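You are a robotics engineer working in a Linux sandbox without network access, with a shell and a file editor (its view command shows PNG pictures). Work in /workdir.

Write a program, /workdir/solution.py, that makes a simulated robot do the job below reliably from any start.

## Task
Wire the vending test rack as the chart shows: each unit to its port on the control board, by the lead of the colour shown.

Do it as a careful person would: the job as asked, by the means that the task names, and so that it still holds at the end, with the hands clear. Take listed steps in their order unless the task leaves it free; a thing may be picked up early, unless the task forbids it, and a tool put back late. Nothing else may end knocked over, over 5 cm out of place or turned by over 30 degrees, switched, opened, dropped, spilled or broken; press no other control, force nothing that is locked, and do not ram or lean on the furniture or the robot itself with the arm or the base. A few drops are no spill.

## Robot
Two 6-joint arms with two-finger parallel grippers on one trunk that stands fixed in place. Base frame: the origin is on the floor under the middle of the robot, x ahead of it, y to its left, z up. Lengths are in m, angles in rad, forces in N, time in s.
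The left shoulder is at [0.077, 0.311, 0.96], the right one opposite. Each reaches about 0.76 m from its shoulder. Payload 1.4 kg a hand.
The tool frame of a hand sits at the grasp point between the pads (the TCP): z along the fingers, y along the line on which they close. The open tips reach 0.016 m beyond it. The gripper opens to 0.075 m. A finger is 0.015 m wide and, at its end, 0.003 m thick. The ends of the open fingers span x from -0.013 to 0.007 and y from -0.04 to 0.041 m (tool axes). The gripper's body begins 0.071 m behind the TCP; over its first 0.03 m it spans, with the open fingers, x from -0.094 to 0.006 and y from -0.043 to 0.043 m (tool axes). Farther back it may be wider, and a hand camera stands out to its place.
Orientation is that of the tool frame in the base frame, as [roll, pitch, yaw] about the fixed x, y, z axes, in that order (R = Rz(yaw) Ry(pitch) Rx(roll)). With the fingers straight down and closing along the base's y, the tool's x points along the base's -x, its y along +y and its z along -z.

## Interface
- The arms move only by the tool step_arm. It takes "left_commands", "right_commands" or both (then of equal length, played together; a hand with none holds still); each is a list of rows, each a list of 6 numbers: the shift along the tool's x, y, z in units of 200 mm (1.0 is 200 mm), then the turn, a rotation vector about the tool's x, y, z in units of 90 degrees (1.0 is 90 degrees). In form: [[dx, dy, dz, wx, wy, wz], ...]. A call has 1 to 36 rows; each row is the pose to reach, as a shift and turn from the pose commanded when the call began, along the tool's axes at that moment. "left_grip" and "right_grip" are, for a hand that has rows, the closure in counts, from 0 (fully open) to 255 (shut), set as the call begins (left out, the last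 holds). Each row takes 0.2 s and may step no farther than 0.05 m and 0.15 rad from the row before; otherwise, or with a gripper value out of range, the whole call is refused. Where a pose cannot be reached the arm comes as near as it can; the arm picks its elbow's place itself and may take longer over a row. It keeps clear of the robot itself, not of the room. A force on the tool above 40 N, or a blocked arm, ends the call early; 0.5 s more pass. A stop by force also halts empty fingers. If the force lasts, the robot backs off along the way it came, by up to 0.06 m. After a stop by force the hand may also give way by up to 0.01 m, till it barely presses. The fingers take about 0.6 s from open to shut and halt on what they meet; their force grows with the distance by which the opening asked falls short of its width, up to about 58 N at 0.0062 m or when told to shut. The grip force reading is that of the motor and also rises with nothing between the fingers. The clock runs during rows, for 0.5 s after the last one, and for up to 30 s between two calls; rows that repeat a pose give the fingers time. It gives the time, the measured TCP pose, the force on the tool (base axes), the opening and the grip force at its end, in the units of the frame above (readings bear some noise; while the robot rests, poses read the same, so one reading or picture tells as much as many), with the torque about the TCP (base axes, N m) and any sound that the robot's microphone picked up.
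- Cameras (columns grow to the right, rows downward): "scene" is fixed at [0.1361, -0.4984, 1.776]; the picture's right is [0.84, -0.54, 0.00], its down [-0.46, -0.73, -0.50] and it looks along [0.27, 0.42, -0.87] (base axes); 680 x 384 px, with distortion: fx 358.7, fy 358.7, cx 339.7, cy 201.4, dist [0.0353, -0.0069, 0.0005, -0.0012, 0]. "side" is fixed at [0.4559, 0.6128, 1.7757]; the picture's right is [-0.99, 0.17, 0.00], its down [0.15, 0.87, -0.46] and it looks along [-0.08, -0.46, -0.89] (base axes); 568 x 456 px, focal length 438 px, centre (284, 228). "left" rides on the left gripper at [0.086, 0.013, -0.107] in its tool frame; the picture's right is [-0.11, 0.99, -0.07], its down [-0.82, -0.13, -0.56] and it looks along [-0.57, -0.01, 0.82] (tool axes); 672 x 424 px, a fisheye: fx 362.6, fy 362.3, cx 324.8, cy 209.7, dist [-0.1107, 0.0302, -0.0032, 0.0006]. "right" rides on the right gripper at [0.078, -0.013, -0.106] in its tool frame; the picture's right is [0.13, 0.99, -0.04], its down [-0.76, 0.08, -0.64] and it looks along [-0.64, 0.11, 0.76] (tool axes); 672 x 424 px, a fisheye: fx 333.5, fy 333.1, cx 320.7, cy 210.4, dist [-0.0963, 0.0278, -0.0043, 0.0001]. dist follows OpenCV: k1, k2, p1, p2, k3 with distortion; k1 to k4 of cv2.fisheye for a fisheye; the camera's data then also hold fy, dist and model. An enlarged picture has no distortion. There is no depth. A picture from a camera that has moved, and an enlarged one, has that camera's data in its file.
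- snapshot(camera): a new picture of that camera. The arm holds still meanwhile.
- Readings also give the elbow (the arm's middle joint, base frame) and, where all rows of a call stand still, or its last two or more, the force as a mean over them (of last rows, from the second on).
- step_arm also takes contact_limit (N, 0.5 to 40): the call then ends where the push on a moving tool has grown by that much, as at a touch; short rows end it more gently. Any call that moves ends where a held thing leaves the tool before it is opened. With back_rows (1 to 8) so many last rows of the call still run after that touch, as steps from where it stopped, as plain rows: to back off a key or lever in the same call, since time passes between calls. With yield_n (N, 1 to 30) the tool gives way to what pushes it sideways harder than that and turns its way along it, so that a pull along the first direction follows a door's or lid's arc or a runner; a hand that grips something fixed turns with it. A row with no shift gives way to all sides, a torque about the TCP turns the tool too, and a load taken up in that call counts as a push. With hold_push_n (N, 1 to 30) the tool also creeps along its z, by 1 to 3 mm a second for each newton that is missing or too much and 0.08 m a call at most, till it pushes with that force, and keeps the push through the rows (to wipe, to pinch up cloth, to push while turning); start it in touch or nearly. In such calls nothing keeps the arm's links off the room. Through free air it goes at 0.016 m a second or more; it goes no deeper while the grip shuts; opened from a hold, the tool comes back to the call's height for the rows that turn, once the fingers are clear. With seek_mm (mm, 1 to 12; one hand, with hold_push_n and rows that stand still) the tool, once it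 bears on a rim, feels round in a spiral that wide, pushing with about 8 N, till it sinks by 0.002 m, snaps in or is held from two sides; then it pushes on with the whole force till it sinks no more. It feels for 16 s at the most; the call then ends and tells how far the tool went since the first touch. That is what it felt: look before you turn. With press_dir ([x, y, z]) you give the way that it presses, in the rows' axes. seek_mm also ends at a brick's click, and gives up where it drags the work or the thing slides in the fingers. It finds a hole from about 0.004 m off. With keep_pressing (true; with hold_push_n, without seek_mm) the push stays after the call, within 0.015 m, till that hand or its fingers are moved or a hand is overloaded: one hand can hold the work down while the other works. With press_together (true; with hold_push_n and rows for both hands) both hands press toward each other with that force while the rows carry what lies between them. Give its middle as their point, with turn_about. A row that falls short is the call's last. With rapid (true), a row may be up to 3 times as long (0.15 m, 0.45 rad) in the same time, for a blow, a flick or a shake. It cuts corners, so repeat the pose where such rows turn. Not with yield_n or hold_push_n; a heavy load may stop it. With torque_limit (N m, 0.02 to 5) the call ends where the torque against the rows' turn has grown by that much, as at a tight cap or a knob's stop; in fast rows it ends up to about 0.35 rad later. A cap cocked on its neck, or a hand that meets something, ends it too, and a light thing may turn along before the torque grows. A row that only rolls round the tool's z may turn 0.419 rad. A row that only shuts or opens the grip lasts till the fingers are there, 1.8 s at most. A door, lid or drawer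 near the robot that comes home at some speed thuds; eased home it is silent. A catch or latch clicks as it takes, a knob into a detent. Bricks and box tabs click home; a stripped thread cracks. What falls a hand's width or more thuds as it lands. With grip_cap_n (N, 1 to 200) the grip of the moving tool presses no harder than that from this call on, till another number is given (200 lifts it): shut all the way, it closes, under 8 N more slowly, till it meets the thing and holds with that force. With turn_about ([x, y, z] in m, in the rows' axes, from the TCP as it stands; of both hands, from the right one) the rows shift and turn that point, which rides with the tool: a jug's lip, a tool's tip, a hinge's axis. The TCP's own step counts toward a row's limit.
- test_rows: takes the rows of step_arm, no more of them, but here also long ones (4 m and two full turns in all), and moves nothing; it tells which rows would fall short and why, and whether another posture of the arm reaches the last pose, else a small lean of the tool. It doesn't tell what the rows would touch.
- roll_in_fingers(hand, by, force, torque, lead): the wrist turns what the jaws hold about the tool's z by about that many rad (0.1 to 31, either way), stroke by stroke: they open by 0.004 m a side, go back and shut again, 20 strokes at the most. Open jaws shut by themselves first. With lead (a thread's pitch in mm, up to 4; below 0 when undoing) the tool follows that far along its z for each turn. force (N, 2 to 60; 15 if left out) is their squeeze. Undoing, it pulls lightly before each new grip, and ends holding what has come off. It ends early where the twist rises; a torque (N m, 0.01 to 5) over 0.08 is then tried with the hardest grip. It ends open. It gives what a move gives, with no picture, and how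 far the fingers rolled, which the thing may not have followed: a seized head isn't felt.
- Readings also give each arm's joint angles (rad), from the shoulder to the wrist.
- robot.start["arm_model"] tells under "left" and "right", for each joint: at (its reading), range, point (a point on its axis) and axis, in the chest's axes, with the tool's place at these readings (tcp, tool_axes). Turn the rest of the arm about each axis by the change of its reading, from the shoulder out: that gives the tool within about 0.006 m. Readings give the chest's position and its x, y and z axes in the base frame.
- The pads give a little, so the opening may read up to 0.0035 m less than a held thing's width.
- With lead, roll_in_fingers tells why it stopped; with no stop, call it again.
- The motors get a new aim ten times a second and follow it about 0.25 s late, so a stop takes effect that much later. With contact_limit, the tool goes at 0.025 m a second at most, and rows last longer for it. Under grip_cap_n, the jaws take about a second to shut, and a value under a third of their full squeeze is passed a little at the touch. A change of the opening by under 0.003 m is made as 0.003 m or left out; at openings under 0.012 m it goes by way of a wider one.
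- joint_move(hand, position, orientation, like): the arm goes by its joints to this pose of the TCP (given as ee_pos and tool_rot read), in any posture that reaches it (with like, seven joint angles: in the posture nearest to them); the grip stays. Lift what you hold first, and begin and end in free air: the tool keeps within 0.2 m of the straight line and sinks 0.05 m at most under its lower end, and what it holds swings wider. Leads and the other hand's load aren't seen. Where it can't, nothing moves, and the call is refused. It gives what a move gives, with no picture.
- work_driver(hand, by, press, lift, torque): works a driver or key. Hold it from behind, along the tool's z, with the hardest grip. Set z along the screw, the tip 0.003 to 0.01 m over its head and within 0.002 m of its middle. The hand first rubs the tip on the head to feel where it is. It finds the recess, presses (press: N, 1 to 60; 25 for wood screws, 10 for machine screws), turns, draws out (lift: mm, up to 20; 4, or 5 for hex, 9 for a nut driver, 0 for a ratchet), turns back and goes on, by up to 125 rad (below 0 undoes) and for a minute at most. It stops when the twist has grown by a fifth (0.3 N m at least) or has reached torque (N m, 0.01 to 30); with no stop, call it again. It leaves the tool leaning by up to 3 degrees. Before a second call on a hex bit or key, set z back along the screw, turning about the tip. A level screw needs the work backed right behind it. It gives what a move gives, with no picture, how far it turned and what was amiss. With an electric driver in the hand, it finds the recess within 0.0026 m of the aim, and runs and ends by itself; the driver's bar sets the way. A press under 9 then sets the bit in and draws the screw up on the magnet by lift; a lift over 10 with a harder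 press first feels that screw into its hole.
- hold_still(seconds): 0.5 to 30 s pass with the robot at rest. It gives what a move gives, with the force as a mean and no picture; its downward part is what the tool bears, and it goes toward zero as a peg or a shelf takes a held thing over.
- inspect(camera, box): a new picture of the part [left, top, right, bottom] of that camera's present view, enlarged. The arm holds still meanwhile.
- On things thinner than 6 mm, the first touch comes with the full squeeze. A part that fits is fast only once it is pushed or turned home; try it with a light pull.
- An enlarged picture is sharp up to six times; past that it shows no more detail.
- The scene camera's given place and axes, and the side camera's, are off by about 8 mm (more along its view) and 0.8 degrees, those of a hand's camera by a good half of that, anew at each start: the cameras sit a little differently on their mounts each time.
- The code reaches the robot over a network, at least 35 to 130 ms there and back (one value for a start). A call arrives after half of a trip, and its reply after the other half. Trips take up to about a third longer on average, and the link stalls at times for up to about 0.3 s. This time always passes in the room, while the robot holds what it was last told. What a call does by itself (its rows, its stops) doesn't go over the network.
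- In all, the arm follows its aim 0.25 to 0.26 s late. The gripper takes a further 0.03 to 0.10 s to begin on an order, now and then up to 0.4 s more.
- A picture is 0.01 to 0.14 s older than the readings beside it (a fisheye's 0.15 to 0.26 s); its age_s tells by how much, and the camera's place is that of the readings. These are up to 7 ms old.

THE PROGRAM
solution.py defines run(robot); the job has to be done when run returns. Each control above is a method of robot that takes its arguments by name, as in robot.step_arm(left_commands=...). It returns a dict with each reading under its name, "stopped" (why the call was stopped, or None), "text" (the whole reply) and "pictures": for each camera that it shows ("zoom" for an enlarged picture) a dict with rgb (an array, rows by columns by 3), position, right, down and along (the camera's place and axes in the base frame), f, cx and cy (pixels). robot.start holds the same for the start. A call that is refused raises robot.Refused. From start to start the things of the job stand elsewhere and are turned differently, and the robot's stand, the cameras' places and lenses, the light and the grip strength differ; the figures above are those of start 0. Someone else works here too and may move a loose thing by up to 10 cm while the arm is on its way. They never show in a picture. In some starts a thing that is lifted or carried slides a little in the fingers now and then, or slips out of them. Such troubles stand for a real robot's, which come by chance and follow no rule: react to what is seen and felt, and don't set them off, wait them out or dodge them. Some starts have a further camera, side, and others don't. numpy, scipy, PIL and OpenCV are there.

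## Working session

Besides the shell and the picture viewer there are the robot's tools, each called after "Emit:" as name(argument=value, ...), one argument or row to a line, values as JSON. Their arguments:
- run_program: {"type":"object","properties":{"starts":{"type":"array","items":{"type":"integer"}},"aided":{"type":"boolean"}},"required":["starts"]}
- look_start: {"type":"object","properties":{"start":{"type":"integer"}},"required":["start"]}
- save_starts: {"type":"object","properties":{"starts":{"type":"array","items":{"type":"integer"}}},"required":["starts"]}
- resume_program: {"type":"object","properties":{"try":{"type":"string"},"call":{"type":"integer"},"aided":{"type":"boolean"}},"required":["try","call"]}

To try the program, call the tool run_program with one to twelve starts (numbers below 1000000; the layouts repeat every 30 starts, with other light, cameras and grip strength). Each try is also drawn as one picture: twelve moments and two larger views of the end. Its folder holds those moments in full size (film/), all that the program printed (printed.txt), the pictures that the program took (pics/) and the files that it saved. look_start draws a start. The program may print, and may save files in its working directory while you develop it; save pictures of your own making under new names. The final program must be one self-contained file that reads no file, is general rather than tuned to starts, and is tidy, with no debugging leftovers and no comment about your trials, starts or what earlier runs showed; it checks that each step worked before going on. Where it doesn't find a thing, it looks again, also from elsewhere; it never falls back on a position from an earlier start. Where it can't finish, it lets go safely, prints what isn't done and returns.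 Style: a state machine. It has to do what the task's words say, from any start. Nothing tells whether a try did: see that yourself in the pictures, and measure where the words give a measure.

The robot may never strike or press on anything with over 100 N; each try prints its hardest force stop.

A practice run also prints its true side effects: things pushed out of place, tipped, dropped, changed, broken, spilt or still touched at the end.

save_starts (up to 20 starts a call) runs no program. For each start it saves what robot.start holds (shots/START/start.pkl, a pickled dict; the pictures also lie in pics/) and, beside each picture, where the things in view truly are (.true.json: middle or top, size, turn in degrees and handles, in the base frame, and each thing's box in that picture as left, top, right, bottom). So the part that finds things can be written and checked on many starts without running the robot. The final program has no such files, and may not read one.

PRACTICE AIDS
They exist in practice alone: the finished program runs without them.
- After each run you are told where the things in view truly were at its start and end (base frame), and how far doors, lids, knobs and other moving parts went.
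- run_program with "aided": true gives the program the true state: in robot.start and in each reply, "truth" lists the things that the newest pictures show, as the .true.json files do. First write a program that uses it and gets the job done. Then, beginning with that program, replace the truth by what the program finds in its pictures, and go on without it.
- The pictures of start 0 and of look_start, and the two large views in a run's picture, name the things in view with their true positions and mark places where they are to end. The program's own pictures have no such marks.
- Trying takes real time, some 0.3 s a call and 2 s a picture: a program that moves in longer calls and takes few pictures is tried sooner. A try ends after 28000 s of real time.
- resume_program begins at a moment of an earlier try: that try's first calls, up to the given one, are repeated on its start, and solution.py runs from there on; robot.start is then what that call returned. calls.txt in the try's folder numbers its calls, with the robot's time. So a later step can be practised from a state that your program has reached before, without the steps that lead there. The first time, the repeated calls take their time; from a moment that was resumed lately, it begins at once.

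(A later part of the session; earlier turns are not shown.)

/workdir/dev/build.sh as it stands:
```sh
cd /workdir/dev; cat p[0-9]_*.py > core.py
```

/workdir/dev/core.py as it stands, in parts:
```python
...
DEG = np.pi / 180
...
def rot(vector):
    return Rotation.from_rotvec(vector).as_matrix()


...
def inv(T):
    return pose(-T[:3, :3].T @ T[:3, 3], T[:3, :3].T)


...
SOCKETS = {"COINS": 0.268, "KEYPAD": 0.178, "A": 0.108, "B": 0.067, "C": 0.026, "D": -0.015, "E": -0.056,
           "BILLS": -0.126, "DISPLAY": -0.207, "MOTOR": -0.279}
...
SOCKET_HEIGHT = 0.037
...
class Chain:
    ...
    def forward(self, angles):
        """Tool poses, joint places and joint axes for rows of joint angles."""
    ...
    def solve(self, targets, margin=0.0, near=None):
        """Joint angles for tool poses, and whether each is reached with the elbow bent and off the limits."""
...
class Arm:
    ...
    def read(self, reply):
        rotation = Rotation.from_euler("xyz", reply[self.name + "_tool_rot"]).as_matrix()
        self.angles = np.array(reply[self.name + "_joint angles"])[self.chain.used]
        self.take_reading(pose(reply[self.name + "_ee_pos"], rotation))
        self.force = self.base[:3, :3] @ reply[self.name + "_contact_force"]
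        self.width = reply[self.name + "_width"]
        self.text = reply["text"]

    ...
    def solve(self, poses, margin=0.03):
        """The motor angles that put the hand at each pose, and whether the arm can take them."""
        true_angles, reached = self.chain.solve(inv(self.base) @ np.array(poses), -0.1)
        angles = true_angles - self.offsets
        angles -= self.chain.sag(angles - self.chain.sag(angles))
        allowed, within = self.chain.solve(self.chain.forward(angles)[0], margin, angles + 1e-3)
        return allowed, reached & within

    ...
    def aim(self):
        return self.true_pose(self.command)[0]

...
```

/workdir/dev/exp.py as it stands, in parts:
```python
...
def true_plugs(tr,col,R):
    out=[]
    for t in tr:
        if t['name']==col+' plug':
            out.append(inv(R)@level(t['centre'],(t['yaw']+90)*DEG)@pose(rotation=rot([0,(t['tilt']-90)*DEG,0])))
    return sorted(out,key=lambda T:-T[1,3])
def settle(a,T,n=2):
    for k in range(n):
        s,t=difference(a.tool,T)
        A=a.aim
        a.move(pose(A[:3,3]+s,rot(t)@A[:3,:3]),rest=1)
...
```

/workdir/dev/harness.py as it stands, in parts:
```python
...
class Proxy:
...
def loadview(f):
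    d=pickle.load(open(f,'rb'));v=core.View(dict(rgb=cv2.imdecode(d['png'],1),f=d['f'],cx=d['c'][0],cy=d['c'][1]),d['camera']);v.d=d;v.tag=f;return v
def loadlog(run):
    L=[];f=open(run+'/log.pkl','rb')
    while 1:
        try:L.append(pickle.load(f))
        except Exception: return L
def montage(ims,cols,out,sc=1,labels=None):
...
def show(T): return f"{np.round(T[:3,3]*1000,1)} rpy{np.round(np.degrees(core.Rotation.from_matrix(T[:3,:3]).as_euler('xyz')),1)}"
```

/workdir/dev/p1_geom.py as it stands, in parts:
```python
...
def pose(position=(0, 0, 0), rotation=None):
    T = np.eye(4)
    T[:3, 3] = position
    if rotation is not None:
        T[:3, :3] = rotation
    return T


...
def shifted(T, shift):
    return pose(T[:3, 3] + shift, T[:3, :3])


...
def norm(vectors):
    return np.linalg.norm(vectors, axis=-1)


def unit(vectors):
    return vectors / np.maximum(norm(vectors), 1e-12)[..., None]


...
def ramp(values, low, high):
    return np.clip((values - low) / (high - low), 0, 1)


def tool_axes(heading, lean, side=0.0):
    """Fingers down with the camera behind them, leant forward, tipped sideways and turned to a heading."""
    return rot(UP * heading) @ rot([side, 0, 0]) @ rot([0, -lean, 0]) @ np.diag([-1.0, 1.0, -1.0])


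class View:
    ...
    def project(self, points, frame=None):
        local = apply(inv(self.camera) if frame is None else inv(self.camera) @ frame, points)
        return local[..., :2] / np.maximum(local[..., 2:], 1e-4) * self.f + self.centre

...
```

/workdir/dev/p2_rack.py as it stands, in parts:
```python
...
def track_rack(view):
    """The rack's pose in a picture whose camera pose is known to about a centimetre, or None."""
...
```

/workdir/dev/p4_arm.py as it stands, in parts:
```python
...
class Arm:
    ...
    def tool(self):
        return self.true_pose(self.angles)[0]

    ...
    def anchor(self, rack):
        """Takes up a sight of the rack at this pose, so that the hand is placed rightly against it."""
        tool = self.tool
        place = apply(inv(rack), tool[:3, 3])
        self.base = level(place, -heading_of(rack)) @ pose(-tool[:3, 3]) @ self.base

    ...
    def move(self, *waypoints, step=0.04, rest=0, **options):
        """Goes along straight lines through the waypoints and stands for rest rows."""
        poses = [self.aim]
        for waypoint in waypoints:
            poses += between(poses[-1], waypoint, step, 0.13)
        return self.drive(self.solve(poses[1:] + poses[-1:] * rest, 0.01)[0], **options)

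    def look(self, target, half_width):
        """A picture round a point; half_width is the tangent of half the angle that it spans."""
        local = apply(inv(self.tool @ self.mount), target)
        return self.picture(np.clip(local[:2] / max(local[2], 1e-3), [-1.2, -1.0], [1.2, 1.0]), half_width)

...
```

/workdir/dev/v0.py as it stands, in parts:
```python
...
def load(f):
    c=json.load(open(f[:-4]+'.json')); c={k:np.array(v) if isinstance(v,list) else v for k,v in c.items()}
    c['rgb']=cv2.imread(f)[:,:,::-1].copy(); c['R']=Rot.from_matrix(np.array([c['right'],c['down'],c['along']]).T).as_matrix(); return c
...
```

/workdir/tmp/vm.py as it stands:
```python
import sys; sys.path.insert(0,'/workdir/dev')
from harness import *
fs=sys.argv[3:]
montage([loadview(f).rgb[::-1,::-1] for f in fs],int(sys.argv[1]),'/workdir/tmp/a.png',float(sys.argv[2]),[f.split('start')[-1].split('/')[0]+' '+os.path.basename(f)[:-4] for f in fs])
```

Emit:
run_program(
  starts=[5,3],
  aided=true,
)

```text
start 5: the program ran to its end; ended at 23 s after 25 calls; force stops 0; side effects: vr blue lead a is still touched; picture: runs/010_start5/film.png
truly, at the start (base frame, m): yellow lead middle [0.573, 0.325, 0.738]; yellow plug middle [0.666, 0.343, 0.743], turned -83.0 degrees; yellow plug middle [0.674, 0.274, 0.743], turned -83.0 degrees; blue lead middle [0.302, 0.04, 0.739]; blue plug middle [0.374, 0.09, 0.743], turned -79.0 degrees; blue plug middle [0.388, 0.022, 0.743], turned -79.0 degrees; green lead middle [0.293, -0.108, 0.739]; green plug middle [0.381, -0.099, 0.743], turned -107.0 degrees; green plug middle [0.36, -0.165, 0.743], turned -107.0 degrees; white lead middle [0.393, -0.358, 0.738]; white plug middle [0.507, -0.355, 0.743],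 turned -107.0 degrees; white plug middle [0.487, -0.422, 0.743], turned -107.0 degrees; red lead middle [0.479, -0.534, 0.737]; red plug middle [0.577, -0.464, 0.743], turned -71.0 degrees; red plug middle [0.6, -0.53, 0.743], turned -71.0 degrees; vending test rack middle [0.506, -0.007, 0.798], turned -96.0 degrees
truly, at the end (base frame, m): yellow lead middle [0.573, 0.325, 0.738]; yellow plug middle [0.666, 0.343, 0.743], turned -83.0 degrees; yellow plug middle [0.674, 0.274, 0.743], turned -83.0 degrees; blue lead middle [0.346, 0.135, 0.749]; blue plug middle [0.436, 0.176, 0.772], turned -97.0 degrees; blue plug middle [0.392, 0.034, 0.743], turned -138.0 degrees; green lead middle [0.293, -0.108, 0.739]; green plug middle [0.381, -0.099, 0.743], turned -107.0 degrees; green plug middle [0.36, -0.165, 0.743], turned -107.0 degrees; white lead middle [0.393, -0.358, 0.738]; white plug middle [0.507, -0.355, 0.743], turned -107.0 degrees; white plug middle [0.487, -0.422, 0.743], turned -107.0 degrees; red lead middle [0.479, -0.534, 0.737]; red plug middle [0.577, -0.464, 0.743], turned -71.0 degrees; red plug middle [0.6, -0.53, 0.743], turned -71.0 degrees; vending test rack middle [0.506, -0.007, 0.798], turned -96.0 degrees

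start 3: the program ran to its end; ended at 25 s after 25 calls; force stops 0; side effects: vr blue lead a is still touched; picture: runs/010_start3/film.png
truly, at the start (base frame, m): yellow lead middle [0.667, 0.417, 0.734]; yellow plug middle [0.774, 0.426, 0.739], turned -104.0 degrees; yellow plug middle [0.758, 0.358, 0.739], turned -104.0 degrees; blue lead middle [0.354, 0.133, 0.734]; blue plug middle [0.436, 0.166, 0.739], turned -92.0 degrees; blue plug middle [0.434, 0.096, 0.739], turned -91.0 degrees; green lead middle [0.341, 0.009, 0.734]; green plug middle [0.427, 0.03, 0.739], turned -100.0 degrees; green plug middle [0.415, -0.039, 0.739], turned -100.0 degrees; white lead middle [0.505, -0.281, 0.734]; white plug middle [0.616, -0.257, 0.739], turned -96.0 degrees; white plug middle [0.609, -0.327, 0.739], turned -96.0 degrees; red lead middle [0.574, -0.451, 0.734]; red plug middle [0.69, -0.418, 0.739], turned -91.0 degrees; red plug middle [0.689, -0.488, 0.739], turned -91.0 degrees; vending test rack middle [0.534, 0.071, 0.794], turned -91.0 degrees
truly, at the end (base frame, m): yellow lead middle [0.667, 0.417, 0.734]; yellow plug middle [0.774, 0.426, 0.739], turned -104.0 degrees; yellow plug middle [0.758, 0.358, 0.739], turned -104.0 degrees; blue lead middle [0.369, 0.197, 0.745]; blue plug middle [0.45, 0.247, 0.769], turned -91.0 degrees; blue plug middle [0.434, 0.108, 0.739], turned -126.0 degrees; green lead middle [0.341, 0.009, 0.734]; green plug middle [0.427, 0.03, 0.739], turned -100.0 degrees; green plug middle [0.415, -0.039, 0.739], turned -100.0 degrees; white lead middle [0.505, -0.281, 0.734]; white plug middle [0.616, -0.257, 0.739], turned -96.0 degrees; white plug middle [0.609, -0.327, 0.739], turned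 -96.0 degrees; red lead middle [0.574, -0.451, 0.734]; red plug middle [0.69, -0.418, 0.739], turned -91.0 degrees; red plug middle [0.689, -0.488, 0.739], turned -91.0 degrees; vending test rack middle [0.534, 0.071, 0.794], turned -91.0 degrees
```

```bash
cd /workdir && cat runs/010_start*/out.txt && python tmp/vm.py 4 0.7 $(for s in 5 3; do ls runs/010_start$s/v/*_run.pkl | sed -n '2p;5p;6p;7p'; done)
```

```text
left 5 True True [0.6 0.4 0.8 0.  0.2 0.1] [ 0.1 -2.4 -0.7] [470.8  67.2 738.2] rpy[-0.   0.1 -1.8]
[-49.6  93.3   7. ] rpy[ 0.  0. -1.]
rack [-1.   0.5 -0.5] rpy[0.1 0.1 0.2]
at [ 0.2  0.1 -1. ] rpy[ 0.2 -0.2 -0.1] [-0.0204  0.5991  0.9004]
0.0168 [-0.2763 -0.8092  0.4988]
rack [-1.2  1.9 -0.8] rpy[0.2 0.  0.1]
['[-37.1 174.5  37. ] rpy[0. 0. 0.]', '[-50.6  35.2   7. ] rpy[  0.   0. -35.]'] [-38.2 177.2  36.7] rpy[ 0.  -0.1  0.1] 25
left 5 True True [0.9 0.7 0.7 0.1 0.2 0.1] [1.6 1.3 6.6] [453.6  -2.  741.4] rpy[-0.   0.1 -6.1]
[-91.4  82.7   7. ] rpy[ 0.  0. 17.]
rack [-1.2 -1.1  0.9] rpy[ 0.   0.  -0.1]
at [-3.2 -3.  -0.4] rpy[ 0.  -0.3 -0.4] [ 0.4588 -0.5543  1.101 ]
0.0167 [0.2857 0.1312 0.9006]
rack [-0.8  1.5 -0.2] rpy[ 0.1 -0.1  0.1]
['[-38.7 174.7  36. ] rpy[ 0.  0. -1.]', '[-67.7  28.9   7. ] rpy[  0.   0. -42.]'] [-37.5 177.6  37.9] rpy[ 0.1 -0.1  0.1] 25
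```

View /workdir/tmp/a.png

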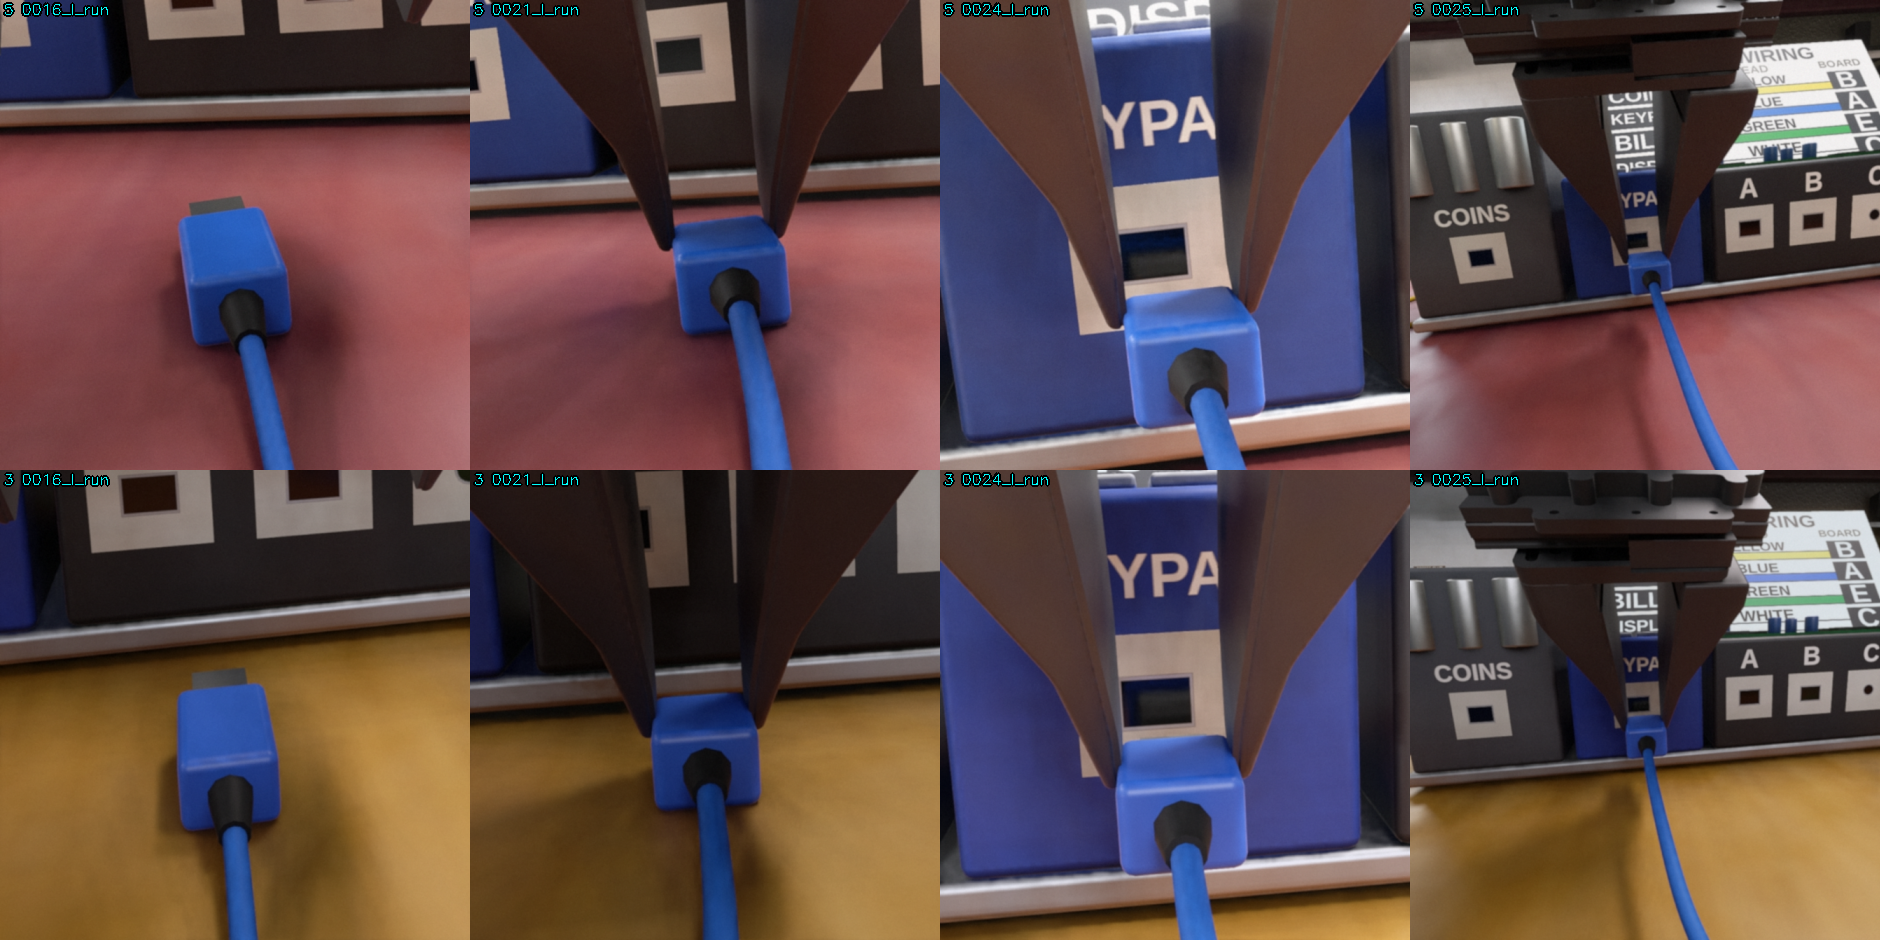

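```bash
cd /workdir && cat > dev/exp2.py <<'E'
from exp import *
def run(robot):
    sys.stdout=open('out.txt','w',1)
    arms,R,n=pickle.load(open('/workdir/runs/010_start5/arms.pkl','rb'))
    robot=Proxy(robot,n)
    for a in arms:a.robot=robot
    a=arms[0]
    G=pose([-.004,0,.009],tool_axes(0,40*DEG))
    S=pose([-.013,SOCKETS['KEYPAD'],SOCKET_HEIGHT])@G
    def st():
        v=a.look(a.tool[:3,3],.8);r=track_rack(v)
        rk=[t for t in robot.truth if 'rack' in t['name']][0]
        print('cam',show(inv(r)@a.tool@inv(G)),'aim',show(inv(r)@a.aim@inv(G)),'true',show(true_plugs(robot.truth,'blue',R)[0]),np.round(a.force,1),rk['centre'],rk['yaw'])
        return r
    a.anchor(st());print(a.text)
    a.move(shifted(S,[-.016,0,0]),rest=1);st()
    settle(a,shifted(S,[-.016,0,0]),1);st()
    for k in range(12):
        s=a.move(shifted(a.aim,[.003,0,0]),rest=1);st();print('   ',s,a.text[-120:] if 'ound' in a.text or 'lick' in a.text else '')
        if s:break
    print(a.text)
E
cat > solution.py <<'E'
import sys; sys.path.insert(0,'/workdir/dev')
from exp2 import run
E
```

```text
(no output)
```

Emit:
resume_program(
  try="010_start5",
  call=25,
  aided=true,
)

```text
start 5: the program ran to its end; ended at 40 s after 29 calls; force stops 0; side effects: vr blue lead a is still touched; picture: runs/011_start5/film.png
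truly, at the start (base frame, m): yellow lead middle [0.573, 0.325, 0.738]; yellow plug middle [0.666, 0.343, 0.743], turned -83.0 degrees; yellow plug middle [0.674, 0.274, 0.743], turned -83.0 degrees; blue lead middle [0.302, 0.04, 0.739]; blue plug middle [0.374, 0.09, 0.743], turned -79.0 degrees; blue plug middle [0.388, 0.022, 0.743], turned -79.0 degrees; green lead middle [0.293, -0.108, 0.739]; green plug middle [0.381, -0.099, 0.743], turned -107.0 degrees; green plug middle [0.36, -0.165, 0.743], turned -107.0 degrees; white lead middle [0.393, -0.358, 0.738]; white plug middle [0.507, -0.355, 0.743], turned -107.0 degrees; white plug middle [0.487, -0.422, 0.743], turned -107.0 degrees; red lead middle [0.479, -0.534, 0.737]; red plug middle [0.577, -0.464, 0.743], turned -71.0 degrees; red plug middle [0.6, -0.53, 0.743], turned -71.0 degrees; vending test rack middle [0.506, -0.007, 0.798], turned -96.0 degrees
truly, at the end (base frame, m): yellow lead middle [0.573, 0.325, 0.738]; yellow plug middle [0.666, 0.343, 0.743], turned -83.0 degrees; yellow plug middle [0.674, 0.274, 0.743], turned -83.0 degrees; blue lead middle [0.355, 0.141, 0.745]; blue plug middle [0.451, 0.178, 0.756], turned -97.0 degrees; blue plug middle [0.392, 0.036, 0.743], turned -142.0 degrees; green lead middle [0.293, -0.108, 0.739]; green plug middle [0.381, -0.099, 0.743], turned -107.0 degrees; green plug middle [0.36, -0.165, 0.743], turned -107.0 degrees; white lead middle [0.393, -0.358, 0.738]; white plug middle [0.507, -0.355, 0.743], turned -107.0 degrees; white plug middle [0.487, -0.422, 0.743], turned -107.0 degrees; red lead middle [0.479, -0.534, 0.737]; red plug middle [0.577, -0.464, 0.743], turned -71.0 degrees; red plug middle [0.6, -0.53, 0.743], turned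 -71.0 degrees; vending test rack middle [0.506, -0.007, 0.798], turned -96.0 degrees
```

```bash
cd /workdir && cat $(ls -d runs/* | tail -1)/out.txt
```

```text
cam [-36.3 176.2  37.9] rpy[ 0.  -0.1 -0. ] aim [-33.7 175.9  37.8] rpy[-0.2 -0.3 -0.1] true [-38.7 174.7  36. ] rpy[ 0.  0. -1.] [-0.9 -0.7  0.4] [0.506, -0.007, 0.798] -96.0
clock: 23.2
left_ee_pos: [0.4357, 0.1754, 0.7937]
left_tool_rot: [-3.135, 0.716, 3.021]
left_contact_force: [-1.0, -0.6, 0.4]
left_moment: [-0.01, 0.04, 0.06]
left_width: 0.0167
left_grasp_force: 54.9
left_joint angles: [0.363, 0.387, 0.0, 2.339, -0.286, 1.723, 0.185]
left_elbow: [0.172, 0.257, 1.2039]
right_ee_pos: [0.2789, -0.4507, 1.0037]
right_tool_rot: [-3.131, 0.36, 3.138]
right_contact_force: [0.2, 0.0, -1.4]
right_moment: [0.02, 0.01, -0.04]
right_width: 0.075
right_grasp_force: 0.0
right_joint angles: [-0.635, -0.162, 0.0, 1.874, 1.129, 1.37, -0.6]
right_elbow: [0.0419, -0.2869, 1.2209]
left joints allow a turn about the tool's z of: [2.269, -1.92]
chest position: [0.0001, 0.0, 0.9599]
chest axes: [[1.0, 0.0, 0.0], [0.0, 1.0, 0.0], [0.0, 0.0, 1.0]]
cam [-30.8 177.   37.8] rpy[ 0.  -0.2  0.1] aim [-29.3 177.9  37.1] rpy[-0.1 -0.   0. ] true [-32.8 175.3  36. ] rpy[0. 0. 0.] [-2.3 -1.2  0.3] [0.506, -0.007, 0.798] -96.0
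cam [-29.7 178.2  36.9] rpy[ 0.1 -0.   0.1] aim [-27.7 178.8  36.4] rpy[-0.1  0.2 -0.1] true [-31.9 176.4  35. ] rpy[0. 0. 0.] [-1.3  0.1  0.8] [0.506, -0.007, 0.798] -96.0
cam [-26.3 177.9  37.4] rpy[ 0.  -0.1  0.1] aim [-24.6 178.8  36.5] rpy[-0.1  0.2 -0.1] true [-28.9 176.7  36. ] rpy[0. 0. 0.] [-1.3  1.2  0.2] [0.506, -0.007, 0.798] -96.0
    None 
cam [-23.3 178.5  37. ] rpy[ 0.  -0.   0.1] aim [-21.7 178.8  36.7] rpy[-0.1  0.3 -0.1] true [-25.9 177.   35. ] rpy[0. 0. 0.] [-2.1 -0.5  1. ] [0.506, -0.007, 0.798] -96.0
    None 
cam [-21.5 178.4  36.5] rpy[0.1 0.2 0.1] aim [-18.7 179.1  36.7] rpy[-0.1  0.2 -0.1] true [-23.9 177.2  35. ] rpy[0. 0. 0.] [-2.2 -0.5 -0. ] [0.506, -0.007, 0.798] -96.0
    None 
cam [-21.5 178.6  34.7] rpy[0.2 0.7 0. ] aim [-15.6 178.8  36.6] rpy[-0.1  0.3 -0.1] true [-23.9 177.2  33. ] rpy[ 0. -1. -0.] [-3.   0.1  0.5] [0.506, -0.007, 0.798] -96.0
    None 
cam [-21.3 178.7  33. ] rpy[ 0.3  1.4 -0. ] aim [-13.1 178.7  36.6] rpy[-0.1  0.2 -0.1] true [-23.9 177.2  31. ] rpy[ 0. -2. -1.] [-3.3  0.2 -0.4] [0.506, -0.007, 0.798] -96.0
    None 
cam [-21.3 179.   31.6] rpy[ 0.1  2.1 -0.2] aim [-10.  178.6  36.4] rpy[-0.2  0.3 -0.1] true [-23.9 177.2  30. ] rpy[ 0. -2. -1.] [-4.2 -0.4  0.8] [0.506, -0.007, 0.798] -96.0
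    None 
cam [-21.1 179.2  30.1] rpy[ 0.2  2.8 -0.2] aim [ -7.4 178.8  36.5] rpy[-0.2  0.3 -0.1] true [-24.  178.2  29. ] rpy[ 0. -3. -1.] [-3.8 -0.4  0.1] [0.506, -0.007, 0.798] -96.0
    None 
cam [-21.1 179.3  28. ] rpy[ 0.3  3.6 -0.3] aim [ -4.2 178.6  36.4] rpy[-0.2  0.3 -0.1] true [-24.  178.2  27. ] rpy[-0. -4. -1.] [-5.5 -0.3  0.3] [0.506, -0.007, 0.798] -96.0
    None 
cam [-21.  179.5  26.9] rpy[ 0.3  4.  -0.3] aim [ -1.4 178.5  36.2] rpy[-0.2  0.3 -0.1] true [-24.  178.2  26. ] rpy[-0. -4. -1.] [-5.2 -0.7  1.5] [0.506, -0.007, 0.798] -96.0
    None 
cam [-20.8 179.7  25.5] rpy[ 0.4  4.8 -0.4] aim [  1.6 178.5  36.2] rpy[-0.2  0.3 -0.1] true [-24.  178.2  24. ] rpy[ 0. -5. -1.] [-6.2 -0.4  1.4] [0.506, -0.007, 0.798] -96.0
    None 
cam [-20.8 179.8  23.7] rpy[ 0.4  5.3 -0.5] aim [  4.5 178.4  36.2] rpy[-0.2  0.3 -0.1] true [-24.  178.2  22. ] rpy[ 0. -6. -1.] [-5.6 -0.3  1.1] [0.506, -0.007, 0.798] -96.0
    None 
cam [-20.7 180.   21.6] rpy[ 0.4  5.9 -0.5] aim [  7.4 178.3  36.2] rpy[-0.2  0.3 -0.1] true [-24.  178.2  20. ] rpy[ 0. -6. -1.] [-5.6  1.1  0.4] [0.506, -0.007, 0.798] -96.0
    None 
clock: 39.9
left_ee_pos: [0.4535, 0.1779, 0.7777]
left_tool_rot: [3.14, 0.614, 3.007]
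left_contact_force: [-5.5, 1.7, 0.4]
left_moment: [-0.01, 0.03, 0.01]
left_width: 0.0167
left_grasp_force: 55.5
left_joint angles: [0.33, 0.503, 0.0, 2.171, -0.138, 1.686, 0.161]
left_elbow: [0.199, 0.2521, 1.191]
right_ee_pos: [0.2788, -0.4506, 1.0038]
right_tool_rot: [-3.131, 0.36, 3.138]
right_contact_force: [-0.2, 0.3, -0.9]
right_moment: [0.0, 0.02, -0.02]
right_width: 0.075
right_grasp_force: 0.0
right_joint angles: [-0.635, -0.162, 0.0, 1.874, 1.129, 1.37, -0.6]
right_elbow: [0.042, -0.2871, 1.221]
left joints allow a turn about the tool's z of: [2.269, -1.92]
chest position: [0.0, 0.0, 0.9599]
chest axes: [[1.0, 0.0, 0.0001], [0.0, 1.0, 0.0], [-0.0001, 0.0, 1.0]]
```

```bash
cd /workdir && cat > tmp/k.py <<'E'
import sys; sys.path.insert(0,'/workdir/dev')
from harness import *
from core import *
arms,R,n=pickle.load(open('/workdir/runs/010_start5/arms.pkl','rb'));a=arms[0];ch=a.chain
cmd=ch.forward(a.command[None])[0][0];q=a.command
X=[];Y=[]
for n,name,k,o,t in loadlog(sys.argv[1]):
    if name!='step_arm':continue
    r=np.array(k['left_commands'][-1]);cmd=cmd@pose(r[:3]*.2,rot(r[3:]*np.pi/2))
    q=ch.solve(cmd,-.2,q)[0][0];a.read(o)
    T,P,A=ch.forward(a.angles[None]);J=np.concatenate([np.cross(A[0],T[0,:3,3]-P[0]),A[0]],1)
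    tau=-J@np.r_[o['left_contact_force'],o['left_moment']]
    print(np.round((q-a.angles)*1000),np.round(tau,2));X.append(q-a.angles);Y.append(tau)
X=np.array(X);Y=np.array(Y);print((X*Y).sum(0)/(X*X).sum(0))
print(ch.points,ch.axes,ch.low,ch.high,ch.rest)
E
python tmp/k.py runs/011_start5; python - <<'E'
import sys,glob; sys.path.insert(0,'/workdir/dev')
from harness import *
fs=sorted(glob.glob('/workdir/runs/011_start5/v/*'))
montage([loadview(f).rgb[::-1,::-1][236:436,236:436] for f in fs[2:10]],4,'/workdir/tmp/a.png',2)
E
```

```text
[-5.  7. -7.  0. -6. -3.] [-0.64 -0.19 -0.68 -0.35  0.23 -0.08]
[ -6.   8. -10.   4.  -9.  -4.] [-0.03  0.09 -0.31 -0.17 -0.01 -0.04]
[ -5.   9. -10.   5.  -7.  -3.] [ 0.39 -0.15 -0.55 -0.27 -0.2   0.03]
[ -4.   6. -11.   7.  -6.  -2.] [-0.33  0.14 -0.42 -0.21  0.1  -0.07]
[ -5.   7. -11.   2.  -7.  -2.] [-0.34 -0.29 -0.76 -0.37  0.14 -0.09]
[ -6.   6. -17.   1.  -7.  -2.] [-0.16 -0.27 -1.04 -0.53  0.02 -0.03]
[ -8.   4. -14. -15.  -9.  -6.] [-0.18 -0.67 -1.41 -0.7   0.06 -0.03]
[ -5.   7. -19. -22.  -0.  -4.] [-0.47 -0.28 -1.31 -0.66  0.16 -0.07]
[ -5.   7. -16. -39.   1.  -3.] [-0.43 -0.52 -1.38 -0.7   0.15 -0.06]
[ -6.   5. -19. -44.   2.  -4.] [-0.52 -0.75 -2.03 -1.06  0.13 -0.02]
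[ -5.   7. -22. -52.   5.  -3.] [-0.69 -0.23 -1.55 -0.86  0.27 -0.08]
[ -6.   5. -22. -63.   6.  -4.] [-0.59 -0.43 -1.99 -1.08  0.2  -0.11]
[ -6.   5. -25. -69.   7.  -5.] [-0.53 -0.52 -1.91 -1.06  0.18 -0.05]
[ -6.   3. -28. -76.  10.  -4.] [ 0.01 -0.92 -2.3  -1.26 -0.    0.03]
[ 54.2657 -46.7973  77.9644  17.4608   3.5507  11.9399]
[[0.0601 0.3    0.919 ]
 [0.0742 0.2859 0.9599]
 [0.1346 0.2257 1.2098]
 [0.3122 0.0487 1.2363]
 [0.3405 0.0206 1.1625]
 [0.3127 0.0484 1.127 ]] [[ 0.      0.     -1.    ]
 [ 0.7059  0.7083  0.    ]
 [ 0.7059  0.7083  0.    ]
 [ 0.7059  0.7083  0.    ]
 [ 0.7083 -0.7059  0.0047]
 [-0.0064  0.0003  1.    ]] [-2.5831 -1.5359  0.0349 -1.5359  0.0349 -2.0595] [3.0194 2.0595 3.0543 1.5359 3.1067 2.0595] [0.7836 0.3285 1.3771 1.4313 1.575  0.7819]
```

View /workdir/tmp/a.png

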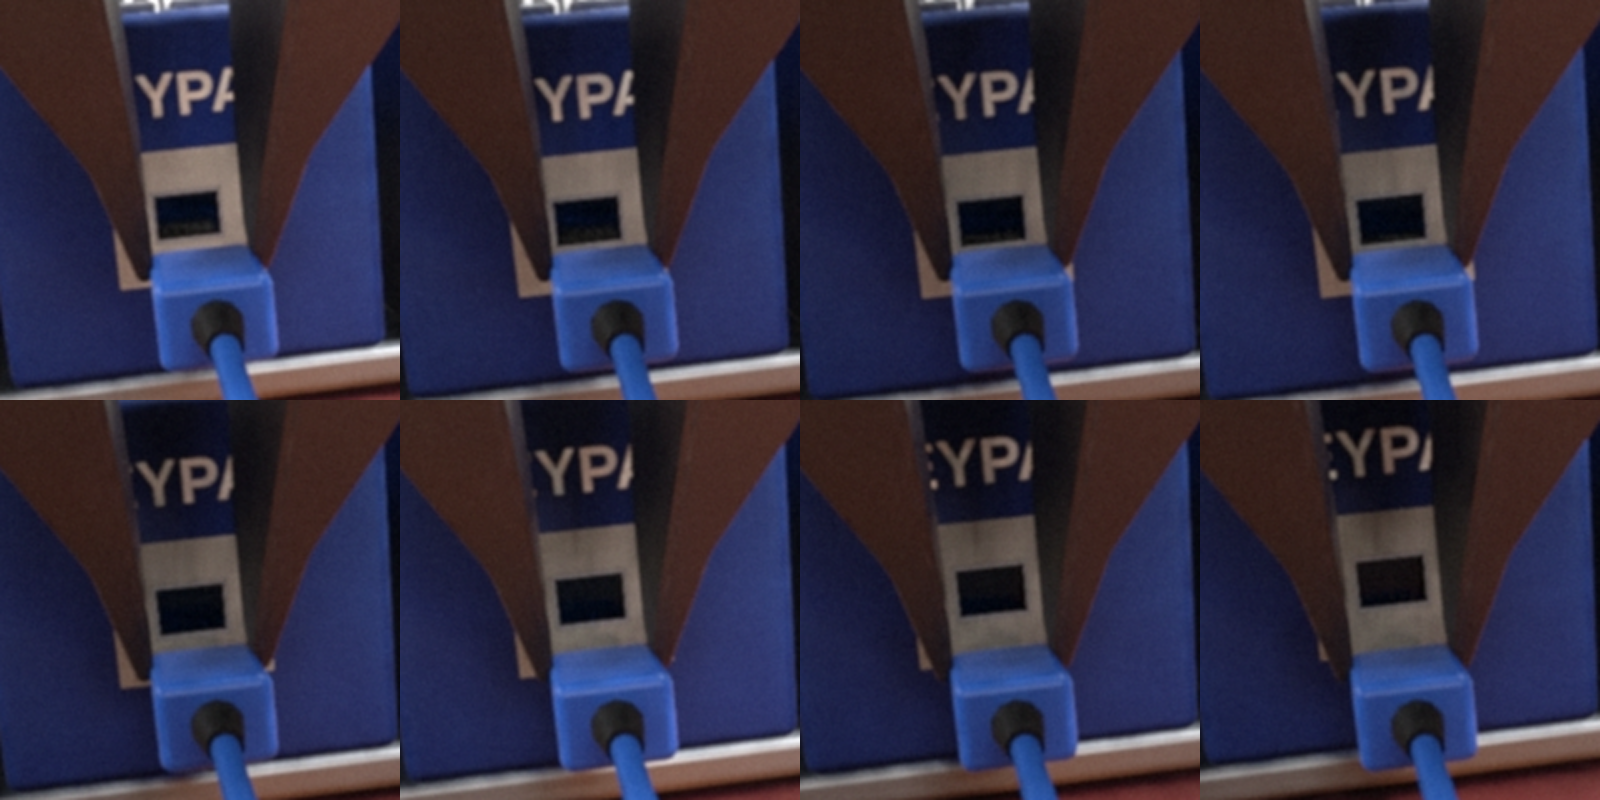

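```bash
cd /workdir
cat > dev/p3_plug.py <<'E'
# ---------------------------------------------------------------------------------------------- the plugs

COLOURS = ("yellow", "blue", "green", "white", "red")
BODY_HALF = 0.013
PLUG_HEIGHT = 0.007


def rings(*sections):
    turns = np.linspace(0, 2 * np.pi, 36, endpoint=False)
    return np.array([[x, radius * np.cos(turn), radius * np.sin(turn)] for x, radius in sections for turn in turns])


def rounded_box(half, radius):
    bulges = unit(np.array([way for way in itertools.product((0, 1, 2), repeat=3) if 2 in way], float))
    signs = np.array(list(itertools.product((-1, 1), repeat=3)))
    return (signs[:, None] * (np.array(half) - radius + radius * bulges)).reshape(-1, 3)


class Shape:
    """A kind of plug. Its frame is in the middle of the body, with x toward the nose."""

    def __init__(self, is_round, width, nose, body):
        self.is_round, self.width, self.nose, self.body = is_round, width, nose, body
        self.boot = rings((-0.013, 0.0042), (-0.0235, 0.0027))
        self.tip = np.array([BODY_HALF + nose, 0, 0])


FLAT = Shape(False, 0.018, 0.012, rounded_box([BODY_HALF, 0.009, 0.007], 0.002))
ROUND = Shape(True, 0.014, 0.0095, rings((-0.013, 0.006), (-0.012, 0.007), (0.012, 0.007), (0.013, 0.006)))


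def outline(view, vertices, frame, count):
    """Evenly spaced points of a convex part that lie on its outline: in its frame, in the picture, and normals."""
    pixels = view.project(vertices, frame)
    hull = cv2.convexHull(pixels.astype(np.float32), returnPoints=False)[:, 0]
    hull = np.r_[hull, hull[0]]
    sides = np.diff(pixels[hull], axis=0)
    lengths = np.r_[0, np.cumsum(norm(sides))]
    places = (np.arange(count) + 0.5) / count * lengths[-1]
    points = np.stack([np.interp(places, lengths, column) for column in vertices[hull].T], 1)
    along = unit(sides[np.clip(np.searchsorted(lengths, places) - 1, 0, len(sides) - 1)])
    return points, view.project(points, frame), along[:, ::-1] * [1, -1]


def beyond(pixels, rim, normals):
    """How far pixels lie outside an outline (below zero: inside)."""
    return (pixels @ normals.T - (rim * normals).sum(1)).max(-1)


def tints(rgb):
    """For each lead colour, a measure that is high where a pixel has it."""
    r, g, b = np.moveaxis(np.log(rgb + 12), -1, 0)
    return {"yellow": g - b - 2 * np.abs(r - g - 0.1), "blue": b - r, "green": g - np.maximum(r, b - 0.2),
            "white": -np.abs(r - b - 0.05) - np.abs(r - g - 0.03), "red": r - g}
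E
sh dev/build.sh; cat > tmp/t.py <<'E'
import sys,glob; sys.path.insert(0,'/workdir/dev')
from exp import *
ims=[]
for s,i,c in ((2,2,'yellow'),(12,2,'yellow'),(4,2,'yellow'),(1,3,'yellow'),(8,7,'red'),(0,7,'red'),(6,7,'red'),(9,7,'red'),(0,6,'white'),(8,6,'white'),(6,6,'white'),(2,6,'white'),(2,0,'blue'),(4,0,'blue'),(12,4,'green'),(8,4,'green')):
    v=loadview(sorted(glob.glob(f'/workdir/runs/009_start{s}/v/*_run.pkl'))[i]);t=tints(cv2.GaussianBlur(v.rgb,(0,0),.8))[c]
    lo=-1.5 if c=='white' else -.5 if c in('blue','green') else 0
    ims.append(cv2.applyColorMap((ramp(t,lo,lo+1.5)*255).astype(np.uint8),cv2.COLORMAP_TURBO)[::-1,::-1,::-1])
montage(ims,4,'/workdir/tmp/a.png',.55)
E
python tmp/t.py
```

```text
(no output)
```

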